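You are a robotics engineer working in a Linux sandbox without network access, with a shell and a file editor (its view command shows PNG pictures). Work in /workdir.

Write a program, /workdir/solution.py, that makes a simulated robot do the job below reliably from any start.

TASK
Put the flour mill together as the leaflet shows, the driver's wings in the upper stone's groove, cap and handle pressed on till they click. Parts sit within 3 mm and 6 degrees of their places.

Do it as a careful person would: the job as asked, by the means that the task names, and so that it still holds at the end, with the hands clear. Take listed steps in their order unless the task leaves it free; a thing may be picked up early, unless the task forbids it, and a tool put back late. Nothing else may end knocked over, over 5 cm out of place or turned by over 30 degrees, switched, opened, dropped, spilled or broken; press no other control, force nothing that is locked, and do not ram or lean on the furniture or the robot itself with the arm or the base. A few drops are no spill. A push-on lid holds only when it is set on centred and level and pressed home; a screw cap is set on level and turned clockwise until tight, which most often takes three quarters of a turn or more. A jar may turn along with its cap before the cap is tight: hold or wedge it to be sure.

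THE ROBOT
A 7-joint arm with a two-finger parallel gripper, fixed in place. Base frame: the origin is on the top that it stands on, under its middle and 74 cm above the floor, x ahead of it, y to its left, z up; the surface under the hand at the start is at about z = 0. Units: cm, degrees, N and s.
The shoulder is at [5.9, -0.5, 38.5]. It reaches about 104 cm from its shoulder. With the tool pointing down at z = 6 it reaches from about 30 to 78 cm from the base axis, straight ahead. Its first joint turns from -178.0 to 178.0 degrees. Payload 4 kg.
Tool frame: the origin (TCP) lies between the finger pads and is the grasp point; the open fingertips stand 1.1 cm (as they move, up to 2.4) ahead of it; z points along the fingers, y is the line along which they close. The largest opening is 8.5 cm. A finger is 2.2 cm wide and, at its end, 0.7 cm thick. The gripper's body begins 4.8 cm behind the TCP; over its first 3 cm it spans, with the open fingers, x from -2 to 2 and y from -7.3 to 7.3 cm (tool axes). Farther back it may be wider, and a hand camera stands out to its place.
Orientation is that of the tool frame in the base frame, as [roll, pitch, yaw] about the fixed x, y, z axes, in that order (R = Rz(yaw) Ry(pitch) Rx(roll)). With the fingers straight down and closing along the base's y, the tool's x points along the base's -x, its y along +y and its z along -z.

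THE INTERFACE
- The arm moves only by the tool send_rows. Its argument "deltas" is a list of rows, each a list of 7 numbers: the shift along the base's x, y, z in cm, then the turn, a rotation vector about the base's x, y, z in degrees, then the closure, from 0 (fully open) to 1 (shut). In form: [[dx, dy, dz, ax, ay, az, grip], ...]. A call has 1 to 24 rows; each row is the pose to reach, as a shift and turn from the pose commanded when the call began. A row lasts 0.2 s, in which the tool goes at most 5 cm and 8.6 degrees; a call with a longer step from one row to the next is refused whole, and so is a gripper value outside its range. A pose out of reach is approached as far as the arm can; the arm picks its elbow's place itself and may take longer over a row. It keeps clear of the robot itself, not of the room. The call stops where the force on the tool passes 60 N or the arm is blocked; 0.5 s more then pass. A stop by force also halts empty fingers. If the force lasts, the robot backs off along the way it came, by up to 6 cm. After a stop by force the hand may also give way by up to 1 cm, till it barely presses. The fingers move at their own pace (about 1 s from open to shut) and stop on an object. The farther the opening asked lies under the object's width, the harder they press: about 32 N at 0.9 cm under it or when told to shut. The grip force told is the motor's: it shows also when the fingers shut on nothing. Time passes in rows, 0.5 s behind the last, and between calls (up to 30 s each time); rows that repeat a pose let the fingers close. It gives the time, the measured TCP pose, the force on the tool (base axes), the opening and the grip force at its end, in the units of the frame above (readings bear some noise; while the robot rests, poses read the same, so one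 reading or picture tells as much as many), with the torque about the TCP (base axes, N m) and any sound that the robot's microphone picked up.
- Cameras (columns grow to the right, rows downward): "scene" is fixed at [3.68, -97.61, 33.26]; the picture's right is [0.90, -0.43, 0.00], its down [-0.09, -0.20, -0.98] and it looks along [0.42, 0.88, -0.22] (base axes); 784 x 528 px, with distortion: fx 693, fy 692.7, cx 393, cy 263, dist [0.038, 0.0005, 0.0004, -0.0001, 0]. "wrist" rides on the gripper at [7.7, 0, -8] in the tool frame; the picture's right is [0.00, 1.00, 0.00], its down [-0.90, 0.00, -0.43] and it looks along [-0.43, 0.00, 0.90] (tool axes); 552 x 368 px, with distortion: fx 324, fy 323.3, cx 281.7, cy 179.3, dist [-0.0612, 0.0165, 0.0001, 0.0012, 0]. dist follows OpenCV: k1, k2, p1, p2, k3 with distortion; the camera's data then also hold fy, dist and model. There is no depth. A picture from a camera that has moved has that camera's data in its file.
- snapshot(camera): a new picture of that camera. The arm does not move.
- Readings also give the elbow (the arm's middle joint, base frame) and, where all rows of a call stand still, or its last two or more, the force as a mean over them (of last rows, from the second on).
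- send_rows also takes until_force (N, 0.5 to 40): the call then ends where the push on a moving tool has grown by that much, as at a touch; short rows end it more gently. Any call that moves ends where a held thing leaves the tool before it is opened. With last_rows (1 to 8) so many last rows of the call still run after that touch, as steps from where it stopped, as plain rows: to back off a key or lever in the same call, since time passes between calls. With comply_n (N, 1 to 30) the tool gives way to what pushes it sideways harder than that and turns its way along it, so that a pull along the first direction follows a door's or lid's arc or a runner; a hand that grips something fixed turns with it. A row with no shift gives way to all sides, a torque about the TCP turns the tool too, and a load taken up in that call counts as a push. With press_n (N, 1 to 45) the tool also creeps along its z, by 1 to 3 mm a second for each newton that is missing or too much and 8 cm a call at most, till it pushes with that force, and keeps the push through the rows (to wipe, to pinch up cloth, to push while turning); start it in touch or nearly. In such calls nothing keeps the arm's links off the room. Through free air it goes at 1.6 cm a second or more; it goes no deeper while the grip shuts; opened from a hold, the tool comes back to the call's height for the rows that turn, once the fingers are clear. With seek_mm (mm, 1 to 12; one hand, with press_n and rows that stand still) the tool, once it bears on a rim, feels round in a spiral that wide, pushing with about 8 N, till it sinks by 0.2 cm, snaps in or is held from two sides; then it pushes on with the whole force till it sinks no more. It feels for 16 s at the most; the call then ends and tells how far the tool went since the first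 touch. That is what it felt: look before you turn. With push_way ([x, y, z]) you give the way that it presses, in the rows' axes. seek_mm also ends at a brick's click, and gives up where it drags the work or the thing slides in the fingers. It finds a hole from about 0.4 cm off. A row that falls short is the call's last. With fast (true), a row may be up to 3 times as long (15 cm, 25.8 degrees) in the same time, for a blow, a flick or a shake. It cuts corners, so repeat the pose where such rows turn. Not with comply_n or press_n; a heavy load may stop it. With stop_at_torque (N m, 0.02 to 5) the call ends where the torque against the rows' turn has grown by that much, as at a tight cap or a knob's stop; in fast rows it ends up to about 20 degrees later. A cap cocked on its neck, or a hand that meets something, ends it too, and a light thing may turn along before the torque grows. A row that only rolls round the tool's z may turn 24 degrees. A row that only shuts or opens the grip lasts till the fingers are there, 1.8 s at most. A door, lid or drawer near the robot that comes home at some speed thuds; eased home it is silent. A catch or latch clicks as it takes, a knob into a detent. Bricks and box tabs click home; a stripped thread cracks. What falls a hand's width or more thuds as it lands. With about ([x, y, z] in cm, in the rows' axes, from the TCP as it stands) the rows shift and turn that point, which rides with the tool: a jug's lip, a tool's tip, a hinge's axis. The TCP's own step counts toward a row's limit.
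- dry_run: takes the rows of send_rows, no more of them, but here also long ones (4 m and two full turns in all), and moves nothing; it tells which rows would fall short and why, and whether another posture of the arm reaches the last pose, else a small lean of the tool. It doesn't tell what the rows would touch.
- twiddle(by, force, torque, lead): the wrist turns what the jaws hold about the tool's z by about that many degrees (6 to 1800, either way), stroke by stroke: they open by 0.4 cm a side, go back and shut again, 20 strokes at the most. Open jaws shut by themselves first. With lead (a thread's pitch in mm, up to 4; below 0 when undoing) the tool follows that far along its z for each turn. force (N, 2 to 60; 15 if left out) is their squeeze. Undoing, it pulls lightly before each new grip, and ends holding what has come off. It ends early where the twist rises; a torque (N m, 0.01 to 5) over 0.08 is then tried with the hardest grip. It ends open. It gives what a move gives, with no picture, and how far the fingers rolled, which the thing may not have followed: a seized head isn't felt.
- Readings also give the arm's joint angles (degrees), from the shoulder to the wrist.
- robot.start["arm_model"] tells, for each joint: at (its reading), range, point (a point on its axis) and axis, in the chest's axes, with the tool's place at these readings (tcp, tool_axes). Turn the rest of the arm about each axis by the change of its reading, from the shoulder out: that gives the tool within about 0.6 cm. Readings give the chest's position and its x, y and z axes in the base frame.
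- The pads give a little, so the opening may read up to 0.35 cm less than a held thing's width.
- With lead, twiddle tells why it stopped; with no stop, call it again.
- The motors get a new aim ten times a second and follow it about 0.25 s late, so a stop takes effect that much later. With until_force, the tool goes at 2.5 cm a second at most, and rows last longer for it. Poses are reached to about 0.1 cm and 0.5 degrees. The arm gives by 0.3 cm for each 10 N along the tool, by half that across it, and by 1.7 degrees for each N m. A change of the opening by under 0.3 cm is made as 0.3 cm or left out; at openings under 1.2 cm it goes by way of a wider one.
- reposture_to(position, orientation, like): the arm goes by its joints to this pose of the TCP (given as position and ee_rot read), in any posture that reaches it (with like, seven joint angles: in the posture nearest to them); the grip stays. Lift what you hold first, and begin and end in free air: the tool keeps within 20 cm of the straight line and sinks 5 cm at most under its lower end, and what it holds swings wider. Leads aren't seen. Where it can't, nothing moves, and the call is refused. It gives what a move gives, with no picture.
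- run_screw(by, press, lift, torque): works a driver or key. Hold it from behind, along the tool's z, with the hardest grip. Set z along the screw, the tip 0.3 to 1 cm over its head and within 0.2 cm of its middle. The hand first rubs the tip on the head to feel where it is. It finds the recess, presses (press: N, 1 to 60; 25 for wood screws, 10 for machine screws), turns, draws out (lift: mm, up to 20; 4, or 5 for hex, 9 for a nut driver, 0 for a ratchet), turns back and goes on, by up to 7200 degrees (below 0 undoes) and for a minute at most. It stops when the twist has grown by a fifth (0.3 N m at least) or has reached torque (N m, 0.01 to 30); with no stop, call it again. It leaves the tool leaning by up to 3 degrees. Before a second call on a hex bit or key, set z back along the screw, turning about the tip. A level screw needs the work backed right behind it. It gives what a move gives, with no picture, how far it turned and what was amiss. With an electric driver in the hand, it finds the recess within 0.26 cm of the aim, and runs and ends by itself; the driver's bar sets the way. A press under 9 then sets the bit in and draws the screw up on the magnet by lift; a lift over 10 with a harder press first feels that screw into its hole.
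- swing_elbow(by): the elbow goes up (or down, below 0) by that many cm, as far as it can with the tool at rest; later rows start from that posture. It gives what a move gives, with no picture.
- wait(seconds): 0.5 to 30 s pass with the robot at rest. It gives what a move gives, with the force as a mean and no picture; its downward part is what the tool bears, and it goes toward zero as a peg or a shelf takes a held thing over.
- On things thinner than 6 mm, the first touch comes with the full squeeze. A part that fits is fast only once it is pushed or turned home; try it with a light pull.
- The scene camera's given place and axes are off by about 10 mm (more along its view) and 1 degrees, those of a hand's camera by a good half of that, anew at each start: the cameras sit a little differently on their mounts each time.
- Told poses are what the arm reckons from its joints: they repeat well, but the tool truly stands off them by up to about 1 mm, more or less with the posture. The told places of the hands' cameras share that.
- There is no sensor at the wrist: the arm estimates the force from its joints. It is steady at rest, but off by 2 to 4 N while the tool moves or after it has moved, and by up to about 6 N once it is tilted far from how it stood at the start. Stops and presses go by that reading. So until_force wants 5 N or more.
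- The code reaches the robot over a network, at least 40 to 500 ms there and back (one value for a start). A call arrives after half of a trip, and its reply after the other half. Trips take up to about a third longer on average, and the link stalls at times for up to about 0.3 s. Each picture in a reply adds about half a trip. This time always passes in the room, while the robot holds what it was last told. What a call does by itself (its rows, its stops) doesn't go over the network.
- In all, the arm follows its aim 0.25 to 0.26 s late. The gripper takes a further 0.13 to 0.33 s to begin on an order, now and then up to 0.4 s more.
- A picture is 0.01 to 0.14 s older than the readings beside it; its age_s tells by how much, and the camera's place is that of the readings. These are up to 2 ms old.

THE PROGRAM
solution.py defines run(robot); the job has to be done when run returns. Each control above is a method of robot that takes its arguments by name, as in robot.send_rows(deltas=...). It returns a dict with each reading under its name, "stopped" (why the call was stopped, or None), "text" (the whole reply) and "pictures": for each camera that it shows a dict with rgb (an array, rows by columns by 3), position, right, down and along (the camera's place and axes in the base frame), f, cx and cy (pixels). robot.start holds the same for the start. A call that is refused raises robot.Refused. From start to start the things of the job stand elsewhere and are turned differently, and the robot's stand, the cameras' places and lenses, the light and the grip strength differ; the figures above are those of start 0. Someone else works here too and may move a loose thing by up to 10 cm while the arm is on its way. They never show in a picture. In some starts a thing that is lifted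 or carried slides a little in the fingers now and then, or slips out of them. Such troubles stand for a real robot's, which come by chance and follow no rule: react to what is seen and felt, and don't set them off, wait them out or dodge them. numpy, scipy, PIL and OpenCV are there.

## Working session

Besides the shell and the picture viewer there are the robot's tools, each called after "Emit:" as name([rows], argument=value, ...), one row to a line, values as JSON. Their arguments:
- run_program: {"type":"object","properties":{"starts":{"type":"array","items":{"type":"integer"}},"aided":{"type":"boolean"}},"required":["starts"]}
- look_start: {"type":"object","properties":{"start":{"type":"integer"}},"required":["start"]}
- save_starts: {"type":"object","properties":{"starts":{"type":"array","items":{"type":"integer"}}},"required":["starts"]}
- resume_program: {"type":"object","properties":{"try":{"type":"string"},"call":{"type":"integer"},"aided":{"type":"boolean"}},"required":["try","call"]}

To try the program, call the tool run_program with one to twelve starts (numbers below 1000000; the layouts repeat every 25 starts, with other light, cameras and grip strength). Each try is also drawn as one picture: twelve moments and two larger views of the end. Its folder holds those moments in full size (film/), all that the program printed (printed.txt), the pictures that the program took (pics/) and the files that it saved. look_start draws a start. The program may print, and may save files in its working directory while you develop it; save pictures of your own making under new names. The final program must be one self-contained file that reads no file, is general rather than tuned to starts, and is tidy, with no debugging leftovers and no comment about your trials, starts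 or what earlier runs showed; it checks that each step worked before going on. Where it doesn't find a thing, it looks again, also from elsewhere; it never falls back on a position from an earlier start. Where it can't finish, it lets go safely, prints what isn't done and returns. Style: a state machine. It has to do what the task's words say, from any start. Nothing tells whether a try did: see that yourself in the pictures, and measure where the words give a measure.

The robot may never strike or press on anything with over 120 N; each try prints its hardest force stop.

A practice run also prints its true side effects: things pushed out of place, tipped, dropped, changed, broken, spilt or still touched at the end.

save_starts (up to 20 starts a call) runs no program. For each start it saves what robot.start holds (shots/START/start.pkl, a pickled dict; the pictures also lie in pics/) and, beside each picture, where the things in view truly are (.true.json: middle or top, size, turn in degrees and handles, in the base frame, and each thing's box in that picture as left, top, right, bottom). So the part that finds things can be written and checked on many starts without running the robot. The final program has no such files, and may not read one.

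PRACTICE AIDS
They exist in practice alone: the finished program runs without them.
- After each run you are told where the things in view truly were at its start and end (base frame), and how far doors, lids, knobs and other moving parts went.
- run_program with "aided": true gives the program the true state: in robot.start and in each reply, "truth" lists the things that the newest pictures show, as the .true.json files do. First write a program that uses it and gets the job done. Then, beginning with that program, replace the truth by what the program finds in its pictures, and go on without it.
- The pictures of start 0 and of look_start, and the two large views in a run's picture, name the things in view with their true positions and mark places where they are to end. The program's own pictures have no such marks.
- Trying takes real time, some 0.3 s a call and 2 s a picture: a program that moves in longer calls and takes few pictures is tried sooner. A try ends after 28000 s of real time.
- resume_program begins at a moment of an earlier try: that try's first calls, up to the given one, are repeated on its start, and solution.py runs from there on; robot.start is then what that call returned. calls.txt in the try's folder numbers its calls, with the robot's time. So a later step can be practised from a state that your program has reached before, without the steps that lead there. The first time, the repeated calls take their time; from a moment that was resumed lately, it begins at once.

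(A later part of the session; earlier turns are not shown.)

```bash
cd /workdir && cat src/d_view.py src/e_fit.py src/f_kin.py
```

```text
# ----------------------------------------------------------------------------
# Pictures, and fitting shapes to their edges
# ----------------------------------------------------------------------------

# Each material's ranges of lightness, warmth and tint (against the table's) and of roughness.
ANY = (-9, 9)
LOOKS = {
    WOOD: ((-1.6, -0.12), (0.09, 0.5), (-0.15, 0.2), ANY),
    OAK: (ANY, (0.06, 0.4), (-0.15, 0.2), ANY),
    PINE: ((-0.5, 9), (-0.3, -0.08), (-0.1, 0.07), (-9, -3.6)),
    TIMBER: (ANY, (-0.27, 9), ANY, ANY),
    STEEL: ((-0.6, 9), (-9, -0.3), ANY, ANY),
    COIL: ((-0.95, 9), (-9, -0.1), ANY, (-3.8, 9)),
    IRON: ((-9, -0.42), (-9, -0.15), ANY, ANY),
    SHADE: ((-9, -0.45), ANY, ANY, ANY),
    COPPER: (ANY, (0.38, 9), (0.0, 9), ANY),
    BRASS: (ANY, (0.0, 9), (-9, -0.17), ANY),
    GRANITE: (ANY, (-9, -0.36), ANY, (-3.4, 9)),
    SANDSTONE: (ANY, (-0.37, -0.1), ANY, (-3.5, 9)),
    PAPER: ((-0.5, 9), (-9, -0.3), ANY, ANY),
}
SOFTNESS = (0.25, 0.1, 0.1, 0.5)
BEARINGS = 8


def colours(rgb):
    """Each pixel's lightness, warmth, tint and roughness."""
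    red, green, blue = cv2.split(np.log(cv2.GaussianBlur(rgb, (0, 0), 1.0) + 8))
    grey = np.log(rgb.mean(2) + 8)
    grain = np.abs(cv2.GaussianBlur(grey, (0, 0), 0.7) - cv2.GaussianBlur(grey, (0, 0), 1.6))
    rough = cv2.GaussianBlur(np.log(cv2.medianBlur(grain, 5) + 0.004), (0, 0), 1.5)
    return cv2.merge([(red + green + blue) / 3, red - blue, red + blue - 2 * green, rough])


def table_colour(views):
    seen = np.concatenate([colours(view.rgb)[::4, ::4].reshape(-1, 4) for view in views])
    return np.median(seen[seen[:, 1] > min(0.45, np.percentile(seen[:, 1], 85))], axis=0) * (1, 1, 1, 0)


class View:
    """One picture of the hand camera, with what is known to stand in its way."""

    def __init__(self, picture, tool, mount, table):
        self.rgb = np.asarray(picture["rgb"], np.float32)[:, :, :3]
        self.size = np.array(self.rgb.shape[1::-1])
        self.focal = np.array([picture["f"], picture.get("fy", picture["f"])], float)
        self.centre = np.array([picture["cx"], picture["cy"]], float)
        self.lens = np.asarray(picture.get("dist", np.zeros(5)), float)
        self.tool, self.table = tool, table
        self.screens = []
        self.mounted(mount)
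        red, green, blue = cv2.split(self.rgb)
        self.tones = cv2.merge([(red + green + blue) / 3, (red - blue) * 0.9, (red + blue - 2 * green) * 0.9])

    def mounted(self, mount):
        self.camera = self.tool @ mount
        self.from_base = inverse(self.camera)
        self.eye = self.camera[:3, 3]

    def taken_from(self, tool):
        """The same picture as if the hand had stood elsewhere, which is true of what it holds."""
        twin = copy.copy(self)
        twin.edges, twin.materials, twin.tool = self.edges, self.materials, tool
        twin.mounted(inverse(self.tool) @ self.camera)
        twin.screens = [(self.hand[0], tool)]
        return twin

    @cached_property
    def materials(self):
        """For each pixel and material, from 0 to 100: how like it the pixel looks."""
        features = cv2.split((colours(self.rgb) - self.table).astype(np.float32))
        out = np.zeros(self.rgb.shape[:2] + (PAPER + 1,), np.int8)
        for stuff, ranges in LOOKS.items():
            like = 100.0
            for value, (low, high), soft in zip(features, ranges, SOFTNESS):
                like = like * np.clip(np.minimum(value - low, high - value) / soft + 0.5, 0, 1)
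            out[..., stuff] = cv2.GaussianBlur(like, (0, 0), 0.8)
        return out

    @cached_property
    def edges(self):
        """For each pixel and bearing, from 0 to 100: how plainly an edge runs by it, across that bearing."""
        tones = cv2.GaussianBlur(self.tones, (0, 0), 0.9)
        gain = np.sqrt(140 / (tones[..., 0] + 20))
        right, down = (cv2.Sobel(tones, cv2.CV_32F, *way, scale=1 / 8) for way in ((1, 0), (0, 1)))
        busy = cv2.GaussianBlur(np.sqrt((right ** 2 + down ** 2).sum(2)) * gain, (0, 0), 5)
        out = np.zeros(self.rgb.shape[:2] + (BEARINGS,), np.int8)
        x, y = np.meshgrid(np.arange(-5, 6), np.arange(-5, 6))
        for k in range(BEARINGS):
            c, s = math.cos(k * math.pi / BEARINGS), math.sin(k * math.pi / BEARINGS)
            stroke = np.exp(-(x * c + y * s) ** 2 / 0.5 - (y * c - x * s) ** 2 / 12)
            over, along = (np.sqrt((cv2.filter2D(slope, -1, stroke / stroke.sum()) ** 2).sum(2))
                           for slope in (right * c + down * s, down * c - right * s))
            strength = np.maximum(over - along, 0) * gain
            out[..., k] = 100 * strength ** 2 / (strength ** 2 + (1.5 + 0.6 * busy) ** 2)
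        return out

    def read(self, maps, pixels, layer):
        x, y = np.moveaxis(np.clip(pixels + 0.5, 0, self.size - 1).astype(int), -1, 0)
        return maps[y, x, layer] / 100

    def pixels(self, points):
        p = apply(self.from_base, points)
        depth = np.maximum(p[..., 2], 0.5)
        x, y = np.clip(p[..., 0] / depth, -1.5, 1.5), np.clip(p[..., 1] / depth, -1.5, 1.5)
        k1, k2, p1, p2, k3 = self.lens
        rr = x * x + y * y
        gain = 1 + rr * (k1 + rr * (k2 + rr * k3))
        bent = np.stack([x * gain + 2 * p1 * x * y + p2 * (rr + 2 * x * x),
                         y * gain + p1 * (rr + 2 * y * y) + 2 * p2 * x * y], -1)
        return bent * self.focal + self.centre

    def scale(self, point):
        """Pixels to the centimetre at a point."""
        return self.focal[0] / np.linalg.norm(self.eye - point)

    def framed(self, pixels, margin=3):
        return ((pixels > margin) & (pixels < self.size - 1 - margin)).all(-1)

    def open_to(self, points):
        """Which points are in the picture and not behind the fingers or other known things."""
        seen = self.framed(self.pixels(points))
        for shape, at in self.screens:
            local = inverse(at)
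            seen[seen] = ~hidden(shape, apply(local, self.eye), apply(local, points[seen]))
        return seen


def hidden(shape, eye, points, slack=0.06):
    """Which points lie behind the shape, seen from the eye."""
    out = np.zeros(len(points), bool)
    rays = points - eye
    reach = np.linalg.norm(rays, axis=1)
    rays = rays / reach[:, None]
    near = np.linalg.norm(np.cross(rays, shape.middle - eye), axis=1) < shape.radius
    if not near.any():
        return out
    height = shape.normals @ eye - shape.offsets
    front = (height > 1e-6) & (shape.areas > 1e-9)
    quads = shape.corners[shape.faces[front]] - eye
    rays32 = rays[near].astype(np.float32)
    hit = rays32 @ -shape.normals[front].T.astype(np.float32) * (reach[near, None] - slack) > height[front]
    for k in range(4):
        wall = unit(np.cross(quads[:, k], quads[:, (k + 1) % 4]))
        hit &= rays32 @ wall.T.astype(np.float32) <= -1e-6 * np.abs(wall).sum(1)
    out[near] = hit.any(1)
    return out


def sample(image, pixels):
    flat = np.ascontiguousarray(pixels, np.float32).reshape(len(pixels), -1, 2)
    taken = cv2.remap(image, flat, None, cv2.INTER_LINEAR, borderMode=cv2.BORDER_REPLICATE)
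    return taken.reshape(pixels.shape[:-1] + image.shape[2:])


def outline(shape, at, view, spacing=3.0):
    """Points on the edges that the view should show: places, directions, faces, and which are on a contour."""
    eye = apply(inverse(at), view.eye)
    facing = (shape.normals @ eye > shape.offsets)[shape.sides]
    shown = np.flatnonzero((facing[:, 0] != facing[:, 1]) | (shape.sharp & facing.any(1)))
    ends = shape.corners[shape.edges[shown]]
    pixels = view.pixels(apply(at, ends))
    lengths = np.minimum(np.linalg.norm(pixels[:, 1] - pixels[:, 0], axis=1), 600) + 1e-9
    total = np.cumsum(lengths)
    along = np.arange(spacing / 2, total[-1], spacing)
    edge = np.searchsorted(total, along)
    share = 1 - (total[edge] - along) / lengths[edge]
    ways = ends[edge, 1] - ends[edge, 0]
    points = ends[edge, 0] + ways * share[:, None]
    keep = view.open_to(apply(at, points))
    keep[keep] = ~hidden(shape, eye, points[keep])
    edge = shown[edge[keep]]
    face = shape.sides[edge, (shape.areas[shape.sides[edge]] * facing[edge]).argmax(1)]
    return apply(at, points[keep]), unit(ways[keep]) @ at[:3, :3].T, face, ~facing[edge].all(1)


def across(view, points, ways):
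    """The pixels of edge points and the picture's directions across the edges there."""
    pixels = view.pixels(points)
    along = unit(view.pixels(points + 0.05 * ways) - pixels)
    return pixels, np.c_[along[:, 1], -along[:, 0]]


def contrast(view, pixels, normals, reach, blend):
    """How sharply the picture changes at steps of half a pixel across each edge point."""
    steps = np.arange(-reach - 1, reach + 1.01, 0.5)
    sideways = np.arange(-blend, blend + 0.01, 1.0)
    tangents = np.c_[-normals[:, 1], normals[:, 0]]
    grid = (pixels[:, None, None] + steps[:, None, None] * normals[:, None, None]
            + sideways[:, None] * tangents[:, None, None])
    tones = sample(view.tones, grid).mean(2)
    slope = (tones[:, 4:] - tones[:, :-4] + tones[:, 3:-1] - tones[:, 1:-3]) / 3
    level = (tones[:, 4:, 0] + tones[:, :-4, 0]) / 2
    return steps[2:-2], np.linalg.norm(slope, axis=2) * np.sqrt(140 / (level + 20))


def pulls(view, pixels, normals, spread, blend):
    """For each edge point, the way to the picture's likeliest edge near it, and the trust in that."""
    steps, strength = contrast(view, pixels, normals, math.ceil(2.5 * spread) + 1, blend)
    left, here, right = strength[:, :-2], strength[:, 1:-1], strength[:, 2:]
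    peak = (here >= left) & (here > right)
    places = steps[1:-1] + 0.25 * (left - right) / np.minimum(left + right - 2 * here, -1e-6) * peak
    odds = peak * here ** 3 / (here ** 2.5 + 5.0 ** 2.5) * np.exp(-0.5 * (places / spread) ** 2)
    total = odds.sum(1) + 1e-9
    mean = (odds * places).sum(1) / total
    scatter = (odds * (places - mean[:, None]) ** 2).sum(1) / total
    return mean, total / (total + 1.0) / (1 + 4 * scatter / spread ** 2)


def slopes(view, points, normals, about):
    """How each edge point moves across its edge for a step of its body (cm and degrees)."""
    local = apply(view.from_base, points)
    scaled = normals * view.focal
    push = np.c_[scaled, -(scaled * local[:, :2]).sum(1) / local[:, 2]] / local[:, 2:] @ view.camera[:3, :3].T
    return np.c_[push, np.radians(np.cross(points - about, push))]


def leeway(shifts, turns, axes=np.eye(3)):
    """The weight of a belief that a pose is right to within these spreads along and about the axes."""
    frame = np.kron(np.eye(2), axes[:3, :3])
    return frame @ np.diag(np.r_[shifts * np.ones(3), turns * np.ones(3)] ** -2.0) @ frame.T


def evidence(shape, at, view, spread):
    """The edge points of a shape in a view: places, normals, pulls and weights."""
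    points, ways, _, _ = outline(shape, at, view)
    if len(points) < 4:
        return None
    pixels, normals = across(view, points, ways)
    speckle = max(5, round(0.35 * view.scale(points[0]))) if shape.stuff[0] in (GRANITE, SANDSTONE, COIL) else 2
    pull, trust = pulls(view, pixels, normals, spread, speckle)
    return points, normals, pull, trust / (1 + (pull / spread) ** 2) / (spread * (1 + len(points) / 25))


def fit(shape, at, views, belief, spreads=(4, 3, 3, 2, 2, 1.5, 1.5, 1, 1), about=None, expected=None):
    """Draws a pose onto the edges in the views. Gives it, and the weight that the views gave it."""
    about = shape.middle if about is None else about
    expected = at if expected is None else expected
    for spread in spreads:
        centre = apply(at, about)
        seen, push = np.zeros((6, 6)), belief @ change(at @ pose(about), expected @ pose(about))
        for view in views:
            found = evidence(shape, at, view, spread)
            if found:
                points, normals, pull, weight = found
                rows = slopes(view, points, normals, centre)
                seen += rows.T @ (rows * weight[:, None])
                push += rows.T @ (weight * pull * 1.3)
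        at = nudged(at, np.linalg.solve(belief + seen, push), centre)
    return at, seen


def calibrate(things, views, mount, spreads):
    """Fits the camera's place on the hand together with upright things that it saw from several sides."""
    poses, first = [at for _, at in things], mount
    on_hand, standing = leeway(1.5, 1.5), leeway((5, 5, 0.1), (0.1, 0.1, 10))
    for spread in spreads:
        weights = block_diag(on_hand, *[standing] * len(poses))
        push = weights @ np.concatenate([change(mount, first)]
                                        + [change(now, at) for now, (_, at) in zip(poses, things)])
        for view in views:
            view.mounted(mount)
            for k, (shape, _) in enumerate(things):
                found = evidence(shape, poses[k], view, spread)
                if found:
                    points, normals, pull, weight = found
                    rows = np.zeros((len(points), len(push)))
                    rows[:, :6] = -slopes(view, points, normals, view.eye) @ np.kron(np.eye(2), view.tool[:3, :3])
                    rows[:, 6 * k + 6:6 * k + 12] = slopes(view, points, normals, poses[k][:3, 3])
                    weights += rows.T @ (rows * weight[:, None])
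                    push += rows.T @ (weight * pull * 1.3)
        steps = np.linalg.solve(weights, push).reshape(-1, 6)
        mount = nudged(mount, steps[0])
        poses = [nudged(at, step) for at, step in zip(poses, steps[1:])]
    return mount, poses


# ----------------------------------------------------------------------------
# The arm's reach and the hand's bulk
# ----------------------------------------------------------------------------

SHOULDER_AT = np.array([6.0, 0.0, 38.48])
UPPER_ARM, FOREARM, WRIST_TO_TCP = 42.08, 31.44, 30.95
FARTHEST, NEAREST = 73.0, 25.2
FULL_OPENING = 8.52
DOWN = np.diag([1.0, -1.0, -1.0, 1.0])


def joints_for(tool):
    """The joint angles with the elbow up, or None out of reach."""
    wrist = tool[:3, 3] - WRIST_TO_TCP * tool[:3, 2] - SHOULDER_AT
    span = math.sqrt(wrist @ wrist)
    if not NEAREST - 0.3 < span < FARTHEST + 0.2:
        return None
    elbow = math.acos((span ** 2 - UPPER_ARM ** 2 - FOREARM ** 2) / (2 * UPPER_ARM * FOREARM))
    lean = (math.atan2(math.hypot(wrist[0], wrist[1]), wrist[2])
            - math.atan2(FOREARM * math.sin(elbow), UPPER_ARM + FOREARM * math.cos(elbow)))
    base = heading(wrist)
    m = (turn(y=-math.degrees(lean + elbow)) @ turn(z=-base) @ tool)[:3, :3] * (-1, -1, 1)
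    return np.array([base, math.degrees(lean), 0.0, math.degrees(elbow), -heading(m[:, 2]),
                     angle(m[:, 2], Z), -heading((-m[2, 0], m[2, 1]))])


def passable(tool):
    q = joints_for(tool)
    return q is not None and abs(q[4]) < 125 and 5 < q[5] < 118


def strain(tool):
    """How near the pose is to the arm's limits: 0 at ease, infinite beyond them."""
    q = joints_for(tool)
    if q is None or abs(q[4]) > 115 or not 10 < q[5] < 114 or abs(q[6]) > 168:
        return math.inf
    over = ((28 - q[3]) / 15, (q[3] - 135) / 10, (abs(q[4]) - 70) / 40, (22 - q[5]) / 12, (q[5] - 102) / 12,
            (abs(q[6]) - 125) / 35)
    return sum(max(v, 0) ** 2 for v in over)


def stance(tool):
    """A pose as its bearing, radius and height, the tool's tilt about the radial and side axes, and its spin."""
    arm = tool[:3, 3] - SHOULDER_AT
    local = turn(z=-heading(arm)) @ tool
    tilt = swing(-Z, local[:3, 2])
    return np.r_[heading(arm), math.hypot(*arm[:2]), tool[2, 3], rotvec(tilt)[:2],
                 heading((inverse(tilt) @ local)[:3, 0])]


def from_stance(s):
    return shift(*SHOULDER_AT[:2]) @ turn(z=s[0]) @ shift(s[1], 0, s[2]) @ turn(s[3], s[4]) @ turn(z=s[5]) @ DOWN


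def within_reach(tool):
    """The pose, leant about the TCP just as far as the wrist needs to get there."""
    arm = tool[:3, 3] - SHOULDER_AT
    span = np.linalg.norm(arm - WRIST_TO_TCP * tool[:3, 2])
    allowed = min(max(span, NEAREST), FARTHEST)
    if allowed == span:
        return tool
    far = np.linalg.norm(arm)
    wanted = math.acos(np.clip((far ** 2 + WRIST_TO_TCP ** 2 - allowed ** 2) / (2 * far * WRIST_TO_TCP), -1, 1))
    by = unit(np.cross(tool[:3, 2], arm)) * (angle(tool[:3, 2], arm) - math.degrees(wanted))
    return nudged(tool, np.r_[0, 0, 0, by])


def fingertip(opening):
    """How far the fingertips stand ahead of the TCP."""
    return math.sqrt(5.715 ** 2 - (0.5 * opening - 0.6) ** 2) - 3.29


@lru_cache(256)
def finger_boxes(opening):
    """The moving part of the hand, as (low, high) corners in the tool's frame."""
    inner, tip = opening / 2, fingertip(opening)
    one = np.array([[(-1.1, inner, tip - 1.3), (1.1, inner + 0.75, tip)],
                    [(-1.1, inner, tip - 3.75), (1.1, inner + 1.3, tip - 1.3)],
                    [(-1.9, inner, tip - 5.5), (1.9, inner + 3.1, tip - 3.75)],
                    [(-1.95, inner * 0.6, -6.5), (1.95, min(inner + 2.6, 5.5), max(tip - 5.5, -4.8))],
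                    [(-1.25, inner, -5.9), (1.25, min(inner + 4.2, 7.4), max(tip - 5.5, -4.8))]])
    other = one.copy()
    other[:, :, 1] = -one[:, ::-1, 1]
    return np.r_[one, other]


BODY_BOXES = np.array([[(-1.15, -3.8, -7.0), (1.15, 3.8, -4.85)],
                       [(-1.25, -7.4, -9.5), (1.25, 7.4, -5.85)],
                       [(-2.0, -4.5, -9.5), (2.0, 4.5, -6.2)],
                       [(-3.8, -4.3, -26.0), (3.8, 4.3, -7.0)],
                       [(3.5, -1.7, -12.0), (10.2, 1.7, -6.0)],
                       [(-5.9, -2.2, -11.5), (-3.0, 2.2, -6.0)],
                       [(3.0, -5.0, -17.0), (8.6, 5.0, -10.8)],
                       [(-5.5, -6.0, -36.5), (5.5, 6.0, -22.0)]])
BOX_CORNERS = np.array([(i, j, k) for i in (0, 1) for j in (0, 1) for k in (0, 1)])


def corners_of(boxes):
    return np.where(BOX_CORNERS, boxes[:, None, 1], boxes[:, None, 0]).reshape(-1, 3)


def cloud_gap(frame, boxes, cloud, most=3.0):
    """How near boxes that ride with a frame come to a cloud of points; below zero where they take one in."""
    local = (cloud - frame[:3, 3]) @ frame[:3, :3]
    for axis in (2, 0, 1):
        along = local[:, axis]
        local = local[(along > boxes[:, 0, axis].min() - most) & (along < boxes[:, 1, axis].max() + most)]
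    x, y, z = (np.maximum(boxes[:, 0, axis, None] - along, along - boxes[:, 1, axis, None])
               for axis, along in enumerate(local.T))
    inside = np.maximum(np.maximum(x, y), z).min(initial=most)
    if inside <= 0:
        return inside
    return math.sqrt((np.maximum(x, 0) ** 2 + np.maximum(y, 0) ** 2 + np.maximum(z, 0) ** 2).min(initial=most ** 2))


def hand_shape(opening):
    boxes = finger_boxes(opening)
    parts = [box(*b.T, IRON) for b in boxes[[0, 1, 2, 5, 6, 7]] + np.array([[-0.06], [0.06]])]
    return sum(parts[1:], parts[0])
```

```bash
cd /workdir && cat src/g_find.py src/h_world.py src/i_plan.py
```

```text
# ----------------------------------------------------------------------------
# Finding things in pictures
# ----------------------------------------------------------------------------

PLAN = np.stack(np.meshgrid(np.arange(-40.0, 121), np.arange(-100.0, 101), indexing="ij"), -1)
SQUARES = PLAN.reshape(-1, 2)
STILL = np.zeros((1, 3))


def lattice(reach, step, axes=(X, Y)):
    """Shifts within a disc."""
    ticks = np.arange(-(reach // step), reach // step + 1) * step
    return np.array([a * axes[0] + b * axes[1] for a in ticks for b in ticks if math.hypot(a, b) <= reach + 1e-6])


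def likeness(shape, at, views, moves=STILL, slack=0.0):
    """From 0 to 1, for each shift of the pose: how well the views bear out the shape's edges and colours."""
    total, count = np.zeros(len(moves)), 0.3
    for view in views:
        scale = view.scale(apply(at, shape.middle))
        points, ways, faces, contour = outline(shape, at, view, max(3.0, scale * shape.radius / 11))
        if len(points) < 6:
            continue
        pixels, normals = across(view, points, ways)
        inward = view.pixels(points + 0.05 * unit(apply(at, shape.centres[faces]) - points)) - pixels
        inward = normals * np.sign((inward * normals).sum(1))[:, None]
        drift = view.pixels(points[:, None] + np.eye(3) * 0.5) - view.pixels(points[:, None] - np.eye(3) * 0.5)
        moved = pixels + np.tensordot(moves, drift, (1, 1))
        bearing = np.round(np.arctan2(normals[:, 1], normals[:, 0]) * BEARINGS / math.pi).astype(int) % BEARINGS
        blur = max(1.0, 0.6 * slack * scale)
        edge = np.maximum.reduce([view.read(view.edges, moved + inward * k, bearing)
                                  for k in np.linspace(-blur, blur, 3 if blur < 2.5 else 5)])
        stuff = shape.stuff[faces]
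        deep = 1.6 + blur + 0.15 * scale * (shape.stuff[0] == COIL)
        colour = (view.read(view.materials, moved + inward * deep, stuff)
                  - view.read(view.materials, moved - inward * deep, stuff) * contour)
        weights = np.bincount(stuff)[stuff] ** -0.5
        shown = view.open_to(apply(at, shape.specks)).mean()
        total += shown * np.where(stuff == MIRROR, edge * 0.8, (edge + colour) / 2) @ weights / weights.sum()
        count += shown
    return total / count


def stays(shape, at, views, reach, least):
    """Whether the views bear out a pose, and none beside it clearly better."""
    moves = np.r_[lattice(0.25, 0.2), lattice(reach, max(0.2, reach / 25))]
    scores = likeness(shape, at, views, moves)
    return scores[np.linalg.norm(moves, axis=1) < 0.3].max() >= max(least, scores.max() - 0.08)


def plan_map(stuff, heights, views):
    """For each square of the plan, how like a material it looks at its height."""
    points = np.c_[SQUARES, np.zeros(len(SQUARES)) + heights]
    total, count = np.zeros(len(points)), np.full(len(points), 0.2)
    for view in views:
        seen = view.open_to(points)
        total[seen] += view.read(view.materials, view.pixels(points[seen]), stuff)
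        count[seen] += 1
    return (total / count).reshape(PLAN.shape[:2])


def table_top(views):
    """For each square of the plan, how far inside the table's edge it lies, as far as the views show."""
    wooden = cv2.morphologyEx((plan_map(TIMBER, 0, views) > 0.6).astype(np.uint8), cv2.MORPH_OPEN, np.ones((5, 5)))
    _, labels, sizes, _ = cv2.connectedComponentsWithStats(wooden)
    top = np.zeros_like(wooden)
    if len(sizes) > 1:
        largest = labels == 1 + sizes[1:, cv2.CC_STAT_AREA].argmax()
        cv2.fillConvexPoly(top, cv2.convexHull(cv2.findNonZero(largest.astype(np.uint8))), 1)
    return cv2.distanceTransform(top, cv2.DIST_L2, 3)


def likely_spots(shape, views, floor, allowed, count):
    """The places on the plan with the most of the shape's material, in a patch of its size."""
    amount = plan_map(shape.stuff[0], floor(SQUARES, 0.0) + min(shape.middle[2], 0.7 * shape.radius), views) * allowed
    size = 0.45 * shape.radius
    patch = cv2.GaussianBlur(amount, (0, 0), size) - 0.7 * cv2.GaussianBlur(amount, (0, 0), 2.5 * size)
    patch[~allowed] = 0
    spots = []
    while len(spots) < count and patch.max() > 0.01:
        spots.append(SQUARES[patch.argmax()])
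        patch[np.linalg.norm(PLAN - spots[-1], axis=2) < max(3.0, 0.7 * shape.radius)] = 0
    return spots


def clearest(views, shape, at, count):
    """The views that show the most of a shape, and largest."""
    points = apply(at, shape.specks)
    worth = [view.open_to(points).mean() ** 2 / np.linalg.norm(view.eye - points.mean(0)) for view in views]
    return [views[k] for k in np.argsort(worth)[::-1][:count] if worth[k] > 0]


def search(part, rests, spots, views, floor, reach):
    """The best match for a part that lies in one of the rests near one of the spots: its likeness and pose."""
    shape = part.shape
    coarse = max(1.0, shape.radius / 7)
    moves = lattice(reach, 0.45 * coarse)
    guesses = []
    for spot in spots:
        site = shift(*spot, floor(np.array([spot]), 0.0)[0])
        near = clearest(views, shape, site @ rests[0], 4 if shape.radius < 15 else 7)
        for rest in rests:
            upright = abs(rest[2, 2]) > 0.99
            span = part.period if upright else 360
            for yaw in np.linspace(0, span, max(1, round(span / min(30, 70 * coarse / shape.radius))), False):
                at = site @ turn(z=yaw) @ rest
                scores = likeness(shape, at, near, moves, 0.3 * coarse)
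                guesses.append((scores.max(), pose(moves[scores.argmax()]) @ at, near))
    fitted = [(settle(shape, at, near, 0.45 * coarse), near)
              for _, at, near in sorted(guesses, key=lambda guess: -guess[0])[:8] if near]
    return max(((merit(shape, at, near, floor), at) for at, near in fitted), key=lambda guess: guess[0],
               default=(0.0, None))


def merit(shape, at, views, floor):
    """The likeness, less something for a pose that is unusual, or that floats or sinks into the floor."""
    points = apply(at, shape.cloud)
    sunk, floating = (floor(points, -0.4) - points[:, 2]).max(), (points[:, 2] - floor(points, 0.4)).min()
    amiss = min(max(sunk - 0.25, floating - 0.25, 0), 1) if shape.radius < 10 else 0
    return likeness(shape, at, views)[0] - 0.15 * amiss - 0.02 * (at[2, 2] < 0.7) - 0.02 * (at[2, 2] < -0.5)


def narrowing(doubt, view, point):
    """The spreads, in pixels, by which to draw in a pose that is in doubt by some cm."""
    widest = max(2.0, doubt * view.scale(point))
    return np.geomspace(widest, 1.0, 5 + int(widest))


def settle(shape, at, views, doubt):
    """Fits a thing that lies loose, and may be tipped over a board's edge."""
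    tips = 10 if shape.radius < 10 else 0.3
    belief = leeway((2, 2, 0.5), (tips, tips, 15))
    return fit(shape, at, views, belief, narrowing(doubt, views[0], at[:3, 3]))[0]


def polish(shape, at, views, floor):
    """Tries the fit again from poses near by, and stands the thing level if that fits as well."""
    tip = min(15.0, 35 / shape.radius)
    at = best_turn(shape, at, views, 12, shape.middle)
    steps = np.diag([0, 0, 0.4, tip, tip, 0])[2:5]
    steps = np.vstack([np.zeros(6), steps, -steps])
    tries = [settle(shape, nudged(at, step, apply(at, shape.middle)), views, 0.15) for step in steps]
    score, at = max(((merit(shape, at, views, floor), at) for at in tries), key=lambda guess: guess[0])
    if angle(at[:3, 2], Z) < tip:
        level = nudged(at, np.r_[0, 0, 0, rotvec(swing(at[:3, 2], Z))], apply(at, shape.middle))
        level = fit(shape, level, views, leeway((1, 1, 0.15), (0.02, 0.02, 10)), (2, 1.5, 1, 1))[0]
        under = floor(apply(level, shape.cloud), 0.0)
        if merit(shape, level, views, floor) > score - (0.04 if under.mean() > 0.6 * under.max() or not under.any() else 0):
            at = level
    return score, at


def groove_darkness(at, views):
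    """How much darker the runner stone looks in its groove than beside it."""
    radii, sides = np.r_[np.linspace(2.1, 4.8, 15), np.linspace(-4.8, -2.1, 15)], np.linspace(-0.75, 0.75, 16)
    points = apply(at, [[(x, y, STONE) for y in sides] for x in radii])
    signs, total = np.where(np.abs(sides) > 0.46, 1 / 6, -1 / 10), 0.0
    for view in views:
        seen = view.open_to(points.reshape(-1, 3)).reshape(points.shape[:2]).all(1)
        total += (np.log(sample(view.tones, view.pixels(points))[..., 0] + 8) @ signs)[seen].sum()
    return total / (len(radii) * len(views))


def best_turn(shape, at, views, span, about=STILL[0]):
    """The pose, turned about its own axis by up to span degrees to where it matches best."""
    def match(yaw):
        turned = nudged(at, np.r_[0, 0, 0, at[:3, 2] * yaw], apply(at, about))
        score = groove_darkness(turned, views) if shape.stuff[0] == SANDSTONE else likeness(shape, turned, views)[0]
        return score - 0.015 * abs(yaw) / span, turned

    return max(map(match, np.linspace(-span, span, 13)), key=lambda guess: guess[0])[1]


def find_held(part, at, grip, views):
    """The likeness and pose of a part that was at a pose between the pads, and may have slid down or swung."""
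    shape, tool, pinched = part.shape, views[-1].tool, apply(at, grip.centre)
    hub = grip.centre - grip.tool[:3, 1] * (grip.centre @ grip.tool[:3, 1])
    moves, guesses = lattice(0.36, 0.12, (tool[:3, 0], tool[:3, 2])), []
    slender = 0.25 if shape.stuff[0] == MIRROR else 1.0
    lever = np.cross(apply(at, shape.cloud.mean(0)) - pinched, -Z) @ tool[:3, 1]
    for drop, swung in product(np.arange(0, 2.6, 0.3), range(6 if abs(lever) > 0.8 else 1)):
        tipped = tool[:3, 1] * np.sign(lever) * swung * min(6.0, 20 / shape.radius)
        guess = nudged(at, np.r_[-way_up(tool) * drop, tipped], pinched)
        scores = likeness(shape, guess, views, moves, 0.08) - 0.2 * np.linalg.norm(moves, axis=1)
        odd = 0.01 * swung + 0.04
        guesses.append((scores.max() - odd, odd, 0.1, pose(moves[scores.argmax()]) @ guess))
    tries = []
    for _, odd, doubt, guess in [(0, 0, 0.05, at)] + sorted(guesses, key=lambda guess: -guess[0])[:4]:
        belief = leeway((doubt, 0.04, doubt), slender, tool)
        guess = fit(shape, guess, views, belief, narrowing(0.15, views[-1], pinched), hub)[0]
        if part.period:
            guess = fit(shape, best_turn(shape, guess, views, 6, hub), views, belief, (2, 1.5, 1, 1), hub)[0]
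        tries.append((likeness(shape, guess, views)[0] - odd, guess))
    return max(tries, key=lambda guess: guess[0])


# ----------------------------------------------------------------------------
# What is known to be where, and how much room that leaves the hand
# ----------------------------------------------------------------------------

class World:
    def __init__(self):
        self.shapes = {name: part.shape for name, part in PARTS.items()}
        self.shapes.update(stand=ROBOT_STAND, fittings=FITTINGS)
        self.at = {"stand": np.eye(4)}
        self.boards = []
        self.table = np.zeros(PLAN.shape[:2])
        self.unseen_below = 27.0
        self.pile = DECK
        self.wall = (X, math.inf)

    def things(self, *without):
        return [(self.shapes[name], at) for name, at in self.at.items() if name not in without]

    def cloud(self, *without):
        return np.vstack([apply(at, shape.cloud) for shape, at in self.things(*without)])

    def floor(self, points, margin=0.0):
        """The height of the table or board under each point."""
        height = np.zeros(len(points))
        for board in self.boards:
            local = (points[:, :2] - board[:2, 3]) @ board[:2, :2]
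            height[(np.abs(local) < np.array([14, 15]) + margin).all(1)] = BOARD
        return height

    def ledge(self, points, margin=0.0):
        """The height of the floor, or of the mill, on which a loose thing would lie at each point."""
        height = self.floor(points, margin)
        if "housing" in self.at:
            local = (points[:, :2] - self.at["housing"][:2, 3]) @ self.at["housing"][:2, :2]
            height[(np.abs(local + (0, 1.25)) < np.array([8.5, 8.25]) + margin).all(1)] = DECK
            height[np.linalg.norm(local, axis=1) < 5 + margin] = self.pile
        return height

    def ground_of(self, name):
        """The heights on which a thing may lie, as a function like ledge."""
        return self.ledge if self.shapes[name].radius < 10 else lambda points, margin: np.zeros(len(points))

    def height_over_floor(self, points):
        return (points[:, 2] - np.maximum(self.floor(points, 0.4), self.unseen_below)).min()

    def free_plan(self, *without):
        """For each square of the plan, how far it is from the things and from the table's edge."""
        free = (self.table > 0).astype(np.uint8)
        for shape, at in self.things(*without):
            squares = np.round(apply(at, shape.corners)[:, 1::-1] - PLAN[0, 0, ::-1]).astype(np.int32)
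            cv2.fillConvexPoly(free, cv2.convexHull(squares), 0)
        return cv2.distanceTransform(free, cv2.DIST_L2, 3)

    def gap(self, frame, boxes, cloud):
        """How near boxes that ride with a frame come to the floor or to a cloud of points."""
        corners, (facing, wall) = apply(frame, corners_of(boxes)), self.wall
        return min(cloud_gap(frame, boxes, cloud), self.height_over_floor(corners), wall - (corners @ facing).max())

    def room(self, tool, opening, cloud, held=None):
        """The least gap that the hand, and a thing held at a pose in the tool's frame, leave."""
        gaps = [self.gap(tool, finger_boxes(opening), cloud), self.gap(tool, BODY_BOXES, cloud) - 0.2]
        if held:
            shape, in_hand = held
            gaps.append(self.gap(tool @ in_hand, np.array([[shape.corners.min(0), shape.corners.max(0)]]), cloud))
        return min(gaps)


# ----------------------------------------------------------------------------
# Planning grips, viewpoints and routes
# ----------------------------------------------------------------------------

Grip = namedtuple("Grip", "cost tool width centre")
Hold = namedtuple("Hold", "cost at tool opening")
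NO_HOLD = Hold(math.inf, None, None, None)
REGRIP = 7.0


@lru_cache(None)
def grips_of(part):
    """The ways to hold a part. Each tool pose is in the part's frame."""
    grips = []
    for frame, width, cost, tilts, depths in part.pinches:
        for tilt, side in product(tilts, (0, 180)):
            for depth, shallow in depths:
                tool = frame @ turn(y=tilt) @ turn(z=side) @ DOWN @ shift(z=depth - fingertip(width))
                hand = np.r_[finger_boxes(width + 0.6), BODY_BOXES]
                if cloud_gap(tool, hand, part.shape.cloud) > 0.02:
                    grips.append(Grip(cost + shallow, tool, width, frame[:3, 3]))
    return grips


def effort(tool):
    tilt = angle(tool[:3, 2], -Z)
    return math.inf if tilt > 72 else strain(tool) + (tilt / 40) ** 2


def way_up(tool):
    """Upward, in the plane of the pads."""
    return unit(Z - tool[:3, 1] * tool[2, 1])


def best_hold(world, part, grip, poses, cloud, rise):
    """The best way to use a grip on a part at one of several poses, coming and going from above."""
    best = NO_HOLD
    for cost, k in sorted((effort(at @ grip.tool), k) for k, at in enumerate(poses)):
        if cost >= best.cost:
            break
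        at, tool = poses[k], poses[k] @ grip.tool
        above = [pose(way_up(tool) * height) @ tool for height in np.arange(0, rise + 2, 2.0)]
        shut = world.room(tool, grip.width, cloud)
        if shut < 0.05 or abs(tool[2, 1]) > 0.7 or math.isinf(strain(above[-1])):
            continue
        around = np.vstack([cloud, apply(at, part.shape.cloud)])
        for slack in (2.0, 1.3, 0.8):
            opening, gap = min(grip.width + slack, FULL_OPENING), shut
            for stage in above:
                gap = min(gap, world.room(stage, opening, around)) if gap >= 0.05 else gap
            total = cost + (max(0.6 - gap, 0) / 0.28) ** 2
            if gap >= 0.05 and total < best.cost:
                best = Hold(total, at, tool, opening)
            if gap >= 0.6:
                break
    return best


class Site:
    """A place where a part lies or is to be put. Its holds are worked out as they are asked for."""

    def __init__(self, world, part, at, cloud, rise=5.0):
        self.world, self.part, self.at, self.rise = world, part, at, rise
        self.cloud = cloud[np.linalg.norm(cloud - at[:3, 3], axis=1) < 48]
        self.poses = [at @ same for same in part.turns]
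        self.holds = {}
        self.least = np.array([min(effort(p @ grip.tool) for p in self.poses) for grip in grips_of(part)])

    def hold(self, k):
        if k not in self.holds:
            self.holds[k] = best_hold(self.world, self.part, grips_of(self.part)[k], self.poses, self.cloud, self.rise)
        return self.holds[k]


def best_move(source, target, shunned=(), limit=math.inf):
    """The cheapest grip that serves at both sites: its cost, the grip and the two holds."""
    grips = grips_of(source.part)
    extra = np.array([grip.cost + sum(2.0 * (angle(grip.tool[:3, 2], old.tool[:3, 2]) < 15
                                             and angle(grip.tool[:3, 0], old.tool[:3, 0]) < 15) for old in shunned)
                      for grip in grips])
    least = source.least + target.least + extra
    best = (limit, None, None, None)
    for k in np.argsort(least):
        if least[k] >= best[0]:
            break
        if source.hold(k).cost + target.least[k] + extra[k] < best[0]:
            total = source.hold(k).cost + target.hold(k).cost + extra[k]
            if total < best[0]:
                best = (total, grips[k], source.hold(k), target.hold(k))
    return best


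def parking_place(world, name, near):
    """A clear, flat place within easy reach."""
    size = PARTS[name].shape.radius + 1.5
    level = world.floor(SQUARES, size) == world.floor(SQUARES, -size)
    free = world.free_plan(name).ravel()
    worth = (np.minimum(free, size + 8) - 0.4 * np.abs(np.linalg.norm(SQUARES - SHOULDER_AT[:2], axis=1) - 48)
             - 0.15 * np.linalg.norm(SQUARES - near[:2], axis=1) - 99 * (free < size) - 99 * ~level)
    spot = SQUARES[worth.argmax()]
    return shift(*spot, world.floor(spot[None])[0])


def plan_move(world, name, seat, rise, shunned):
    """The next move of a part toward its seat, by way of a regrip if need be: grip, holds, and if it parks."""
    part, cloud = PARTS[name], world.cloud(name)
    source, target = Site(world, part, world.at[name], cloud), Site(world, part, seat, cloud, rise)
    cost, *move = best_move(source, target, shunned)
    parks = False
    if cost > REGRIP + 4:
        place = parking_place(world, name, source.at[:3, 3])
        steady = [rest for rest in part.rests[:3] if rest[2, 2] > -0.5 and (name != "spindle" or rest[2, 2] < 0.5)]
        stops = [Site(world, part, place @ turn(z=yaw) @ rest, cloud) for rest in steady
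                 for yaw in range(0, 360 if rest[2, 2] < 0.5 else part.period or 1, 45)]
        onward = np.array([best_move(stop, target)[0] + REGRIP for stop in stops])
        for k in np.flatnonzero(np.isinf(onward)):
            onward[k] = min([best_move(stops[k], stops[j])[0] + REGRIP + onward[j] for j in np.argsort(onward)[:2]])
        for k in np.argsort(onward):
            if onward[k] < cost:
                first, *option = best_move(source, stops[k], shunned, cost - onward[k])
                if option[0] is not None:
                    cost, move, parks = first + onward[k], option, True
    return None if math.isinf(cost) else (*move, parks)


def viewpoints(mount, target, distance, slant, others, spin):
    """Tool poses that aim the camera at a target, best first: at ease, at the slant, and unlike the other eyes."""
    options = []
    for lean, out, roll in product(range(-45, 46, 15), range(-60, 46, 15), range(-135, 136, 15)):
        if math.hypot(lean, out) <= 62:
            tool = turn(z=heading(target - SHOULDER_AT)) @ turn(lean, out) @ turn(z=roll) @ DOWN
            camera = tool @ mount
            tool[:3, 3] = target - camera[:3, 3] - camera[:3, 2] * distance
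            alike = sum(max(0.0, 1 - angle(camera[:3, 2], target - eye) / 42) for eye in others)
            cost = (strain(tool) + ((angle(camera[:3, 2], -Z) - slant) / 15) ** 2 + 5 * alike
                    + abs(roll - spin) / 250 + (math.hypot(lean, out) / 30) ** 2)
            if cost < 12:
                options.append((cost, tool))
    return sorted(options, key=lambda option: option[0])


def leg(a, b, bulge=0.0, pace=1.5):
    """Poses from one stance to another, starting and ending gently."""
    span = b - a
    length = math.hypot(math.radians(span[0]) * max(a[1], b[1]), abs(span[1]) + 2 * abs(bulge), span[2])
    turning = np.linalg.norm(span[3:5]) + abs(span[5]) + abs(span[0])
    count = math.ceil(1.6 * max(length / pace, turning / min(7.0, 4 * pace)))
    shares = (1 - np.cos(np.arange(1, count + 1) * math.pi / max(count, 1))) / 2
    return [within_reach(from_stance(a + span * s + np.array([0, bulge * math.sin(math.pi * s), 0, 0, 0, 0])))
            for s in shares]


def route(world, a, b, opening, cloud, held):
    """The lowest clear way between two stances: up, over and down, as (from, to, bulge) legs. None if there is none."""
    def clear(poses, need):
        return all(passable(tool) and world.room(tool, opening, cloud, held) >= need(tool)
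                   for tool in poses[::4] + poses[2::4] + poses[1::2])

    first, last = within_reach(from_stance(a)), within_reach(from_stance(b))
    gaps = [min(world.room(tool, opening, cloud, held) - 0.15, 0.8) for tool in (first, last)]

    def in_passing(tool):
        return min(2.0, *(gap + 0.25 * np.linalg.norm(tool[:3, 3] - end[:3, 3]) for gap, end in zip(gaps, (first, last))))

    if clear(leg(a, b), in_passing):
        return [(a, b, 0.0)]
    for height in np.arange(min(a[2], b[2]) + 3, 58, 3.0):
        up, over = a.copy(), b.copy()
        up[2], over[2] = max(a[2], height), max(b[2], height)
        for bulge in (0.0, 7.0, -7.0):
            if (clear(leg(up, over, bulge), in_passing) and clear(leg(a, up), lambda tool: gaps[0])
                    and clear(leg(over, b), lambda tool: gaps[1])):
                return [(a, up, 0.0), (up, over, bulge), (over, b, 0.0)]
    return None
```

```bash
cd /workdir && cat src/j_arm.py src/k_eyes.py
```

```text
# ----------------------------------------------------------------------------
# The arm
# ----------------------------------------------------------------------------

def camera_pose(picture):
    return pose(picture["position"], Rotation.from_matrix(
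        np.c_[picture["right"], picture["down"], picture["along"]]).as_matrix())


class Arm:
    """Moves the robot. It keeps the latest readings, and the aim: the pose last commanded."""

    def __init__(self, robot):
        self.robot = robot
        self.clicks = 0
        self.note(robot.start)
        self.aim = self.tool
        self.closure = 0.0
        self.told_mount = inverse(self.tool) @ camera_pose(robot.start["pictures"]["wrist"])

    def note(self, reply):
        self.tool = pose(reply["position"], Rotation.from_euler("xyz", reply["ee_rot"], degrees=True).as_matrix())
        self.opening = reply["grip_width"]
        self.force = np.array(reply["contact_force"], float)
        self.joints = reply["joint angles"]
        self.elbow = np.array(reply["elbow"], float)
        self.stopped = reply.get("stopped")
        self.clicks += any(line.startswith("heard") and ("snap" in line or "click" in line)
                           for line in reply.get("text", "").splitlines())

    def stance(self):
        now = stance(self.aim)
        now[5] += 360 * round((self.joints[6] - now[5]) / 360)
        return now

    def follow(self, poses, **stops):
        """Goes through the poses, a row each. False if something stopped it."""
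        rows = []
        for before, after in zip([self.aim] + poses, poses):
            step = change(before, after)
            count = math.ceil(max(np.linalg.norm(step[:3]) / 4.8, np.linalg.norm(step[3:]) / 8.2, 1))
            rows += [between(before, after, (k + 1) / count) for k in range(count)]
        for first in range(0, len(rows), 24):
            origin, batch = self.aim, rows[first:first + 24]
            self.note(self.robot.send_rows(deltas=[[*map(float, change(origin, row)), self.closure] for row in batch],
                                           **stops))
            self.aim = batch[-1]
            if self.stopped and "on the row's line" in self.stopped:
                passed = [between(a, b, k / 8) for a, b in zip([origin] + batch, batch) for k in range(9)]
                self.aim = min(passed, key=lambda aim: apart(aim, self.tool))
            elif self.stopped or "press_n" in stops or "comply_n" in stops:
                self.aim = self.tool
            elif apart(self.aim, self.tool) > 2.0:
                self.aim, self.stopped = self.tool, "it fell short"
            if self.stopped:
                return False
        return True

    def line(self, goal, pace=1.5, **stops):
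        """Goes straight to a pose, by pace cm a row."""
        step = change(self.aim, goal)
        count = math.ceil(max(np.linalg.norm(step[:3]) / pace, np.linalg.norm(step[3:]) / (4 * max(pace, 0.3)), 1))
        return self.follow([between(self.aim, goal, (k + 1) / count) for k in range(count)], **stops)

    def move_by(self, offset, pace=1.5, **stops):
        return self.line(within_reach(pose(offset) @ self.aim), pace, **stops)

    def open_to(self, opening):
        self.closure = float(np.clip(1 - opening / FULL_OPENING, 0, 1))
        self.follow([self.aim] * 3)

    def picture(self):
        """A picture from the hand, at rest in free air, where the aim can be set right by the readings."""
        self.note(self.robot.wait(seconds=0.5))
        picture = self.robot.snapshot(camera="wrist")["pictures"]["wrist"]
        self.tool = camera_pose(picture) @ inverse(self.told_mount)
        self.aim = between(self.aim, self.tool, 0.5 if apart(self.aim, self.tool) < 0.3 else 1.0)
        return picture


# ----------------------------------------------------------------------------
# Moving about and looking
# ----------------------------------------------------------------------------

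FOUND = 0.36


class Setback(Exception):
    """A step did not go as planned."""


class Scout:
    """Takes the hand from place to place, and keeps the world up to date with what its camera sees."""

    def __init__(self, robot):
        self.arm = Arm(robot)
        self.world = World()
        self.mount = self.arm.told_mount
        self.table = np.zeros(4)
        self.held = None
        self.in_hand = None
        self.passed_over = ()

    def load(self):
        return (PARTS[self.held].shape, self.in_hand) if self.held else None

    def way_to(self, goal):
        return route(self.world, self.arm.stance(), stance(goal), round(self.arm.opening, 1),
                     self.world.cloud(self.held), self.load())

    def go(self, goal, pace=4.5):
        """Goes through free air to a pose."""
        legs = self.way_to(goal)
        if legs is None:
            raise Setback("no clear way")
        dbg("go", stance(goal), "over", legs[0][1][2], len(legs))  #dbg
        for a, b, bulge in legs:
            if np.abs(b - a).max() > 0.02 and not self.arm.follow(leg(a, b, bulge, pace)):
                raise Setback("stopped on the way: " + self.arm.stopped)

    def snap(self):
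        view = View(self.arm.picture(), self.arm.tool, self.mount, self.table)
        view.hand = (hand_shape(self.arm.opening), self.arm.tool)
        view.screens = [view.hand]
        return view

    def screened(self, views, *without):
        for view in views:
            view.screens = [view.hand] + self.world.things(self.held, *without)
            if self.held and self.held not in without:
                view.screens.append((PARTS[self.held].shape, view.tool @ self.in_hand))
        return views

    def look(self, target, distance, slant, count, name=None, eyes=()):
        """Pictures of a place from several sides; if a part is named, with little in front of it."""
        views, eyes, cloud = [], list(eyes), self.world.cloud()
        specks = apply(self.world.at[name], self.world.shapes[name].specks) if name else np.array([target])
        for _ in range(count):
            choices = []
            for cost, tool in viewpoints(self.mount, np.asarray(target), distance, slant, eyes, self.arm.stance()[5]):
                if len(choices) == 25:
                    break
                if self.world.room(tool, FULL_OPENING, cloud) > 2.0:
                    eye, covered = (tool @ self.mount)[:3, 3], np.zeros(len(specks), bool)
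                    for shape, at in self.world.things(name):
                        covered |= hidden(shape, apply(inverse(at), eye), apply(inverse(at), specks))
                    choices.append((cost + 5 * covered.mean(), tool))
            choices.sort(key=lambda choice: choice[0])
            goal = next((tool for _, tool in choices[:6] if self.way_to(tool)), None)
            if goal is None:
                return views + (self.look(target, distance + 6, slant, count - len(views), name, eyes)
                                if distance < 70 else [])
            self.go(goal)
            views.append(self.snap())
            eyes.append(views[-1].eye)
        return views

    def seek(self, name, views, region=True):
        """Searches the views for a thing, in a region of the plan. Gives its likeness and pose."""
        part, world = PARTS[name], self.world
        large = part.shape.radius > 10
        allowed = (world.free_plan(name, *self.passed_over) > (1.0 if name != "leaflet" else 0.0)) & region
        if name == "board":
            allowed &= world.floor(SQUARES).reshape(allowed.shape) == 0
        floor = world.ground_of(name)
        spots = likely_spots(part.shape, self.screened(views, name), floor, allowed, 3 if large else 4)
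        score, at = search(part, part.rests, spots, views, floor, max(3.0, 0.45 * part.shape.radius))
        dbg("seek", name, score, err(name, at))  #dbg
        return score, at

    def survey(self, aside):
        """Looks round, turned aside by some degrees; learns how the camera sits, and notes where things are."""
        world = self.world = World()
        self.arm.open_to(FULL_OPENING)
        self.arm.move_by(Z * max(38 - self.arm.tool[2, 3], 0), 4)
        views = []
        for bearing, radius, out in ((45, 42, -10), (35, 54, -28), (0, 54, -28), (-35, 54, -28), (-45, 42, -10),
                                     (0, 40, -5)):
            self.go(from_stance([bearing + aside, radius, 47, 0, out, 0]))
            views.append(self.snap())
        self.table = table_colour(views)
        for view in views:
            view.table = self.table
        world.table = table_top(views)
        for name in ("leaflet", "housing"):
            score, at = self.seek(name, views)
            if score > FOUND - 0.08:
                world.at[name] = at
        if "housing" not in world.at:
            raise Setback("the housing is not to be seen")
        world.unseen_below = 17.5 if "leaflet" in world.at else 27.0
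        views += self.calibrate(views)
        while len(world.boards) < 2:
            score, at = self.seek("board", views)
            if score < FOUND - 0.08:
                break
            world.boards.append(at)
        for board in world.boards:
            eyes = []
            for x, y in ((-7, -7), (7, -7), (7, 7), (-7, 7)):
                views += self.look(apply(board, (x, y, BOARD)), 40, 18, 1, eyes=eyes[-1:])
                eyes.append(views[-1].eye)
        world.table = table_top(self.screened(views))
        facing = world.at["housing"][:3, 0]
        world.wall = facing, (SQUARES[world.table.ravel() > 0] @ facing[:2]).max()
        dbg("wall", world.wall[1] - world.at["housing"][:3, 3] @ facing)  #dbg
        for k, board in enumerate(world.boards):
            world.boards[k] = settle(world.shapes["board"], board, views, 0.5)
        if "leaflet" in world.at:
            world.at["leaflet"] = self.seek("leaflet", views)[1]
        self.find_socket(views)
        for name in ("hopper", "bed stone", "runner stone", "bar", "driver", "cap", "hoop", "drawer", "crank", "spring",
                     "handle"):
            score, at = self.seek(name, views)
            if score > FOUND:
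                world.at[name] = at
        world.unseen_below = 0.0

    def calibrate(self, older):
        """Learns the camera's true place on the hand from close views of the housing, from all round."""
        world, part = self.world, PARTS["housing"]
        views, centre = [], apply(world.at["housing"], (0, -1.25, DECK))
        for distance, slant in ((30, 5), (25, 30), (23, 20), (28, 35), (22, 15), (25, 30), (34, 25)):
            views += self.look(centre, distance, slant, 1, eyes=[view.eye for view in views])
        _, at = search(part, part.rests, [centre[:2]], self.screened(views, "housing"), world.floor, 2.5)
        self.mount, (world.at["housing"],) = calibrate([(part.shape, at)], views, self.mount,
                                                       np.geomspace(10, 1, 20))
        for view in older + views:
            view.mounted(self.mount)
        dbg("mount", change(self.arm.told_mount, self.mount), likeness(part.shape, world.at["housing"], views), err("housing", world.at["housing"]))  #dbg
        return views

    def find_socket(self, views):
        """Finds the corner of a board at which the spindle stands in its socket."""
        shape, moves, guesses = PARTS["spindle"].shape + FITTINGS, lattice(1.5, 0.3), []
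        for board, yaw in product(self.world.boards, (0, 90, 180, 270)):
            at = board @ turn(z=yaw) @ SOCKET_AT
            near = clearest(self.screened(views, "spindle", "fittings"), shape, at, 5)
            scores = likeness(shape, at, near, moves, 0.2)
            guesses.append((scores.max(), pose(moves[scores.argmax()]) @ at))
        score, at = max(guesses, key=lambda guess: guess[0], default=(0, None))
        dbg("socket", np.array([g[0] for g in guesses]), err("spindle", at))  #dbg
        if score > 0.25:
            self.world.at.update(fittings=at, spindle=at)

    def measure(self, name):
        """Looks closely at a loose part where it is thought to be. False if it is not there."""
        part, world = PARTS[name], self.world
        centre = apply(world.at[name], part.shape.middle)
        if name == "spindle" and world.at[name][2, 2] > 0.9:
            views = self.screened(self.look(centre + 3 * Z, 22, 45, 3, name), name)
            at = max((fit(part.shape, world.at[name] @ turn(z=yaw), views, leeway((0.15, 0.15, 0.1), (2, 2, 20)),
                          about=np.zeros(3))[0] for yaw in (0, 22, 45, 67)),
                     key=lambda at: likeness(part.shape, at, views)[0])
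            score = likeness(part.shape, at, views)[0]
        else:
            views = self.screened(self.look(centre, 16 + 1.2 * part.shape.radius, 28, 3, name), name)
            floor = world.ground_of(name)
            score, at = search(part, part.rests, [centre[:2]], views, floor, 2.0) if views else (0.0, None)
            if at is not None:
                score, at = polish(part.shape, at, views, floor)
        dbg("measure", name, score, err(name, at)); show(f"measure {name}", views, part.shape, at)  #dbg
        if score > FOUND:
            world.at[name] = at
        return score > FOUND

    def find(self, name):
        """Looks for a part that is not where it was thought to be: round about there, then all over the table."""
        world = self.world
        last = world.at.pop(name, None)
        grid = SQUARES[(SQUARES % 28 == 0).all(1) & (world.table.ravel() > 0)]
        grid = grid[np.abs(np.linalg.norm(grid - SHOULDER_AT[:2], axis=1) - 60) < 42]
        rounds = [(sorted(grid, key=heading), 1, world.table > -1)]
        if last is not None:
            rounds.insert(0, ([last[:2, 3]], 3, np.linalg.norm(PLAN - last[:2, 3], axis=2) < 20))
        for places, count, region in rounds:
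            views = [view for x, y in places for view in self.look((x, y, 2.0), 38, 20, count)]
            for _ in range(3):
                score, at = self.seek(name, views, region)
                if score < FOUND - 0.1:
                    break
                world.at[name] = at
                if self.measure(name):
                    return True
                region = region & (np.linalg.norm(PLAN - apply(at, PARTS[name].shape.middle)[:2], axis=2) > 4)
                del world.at[name]
        return False
```

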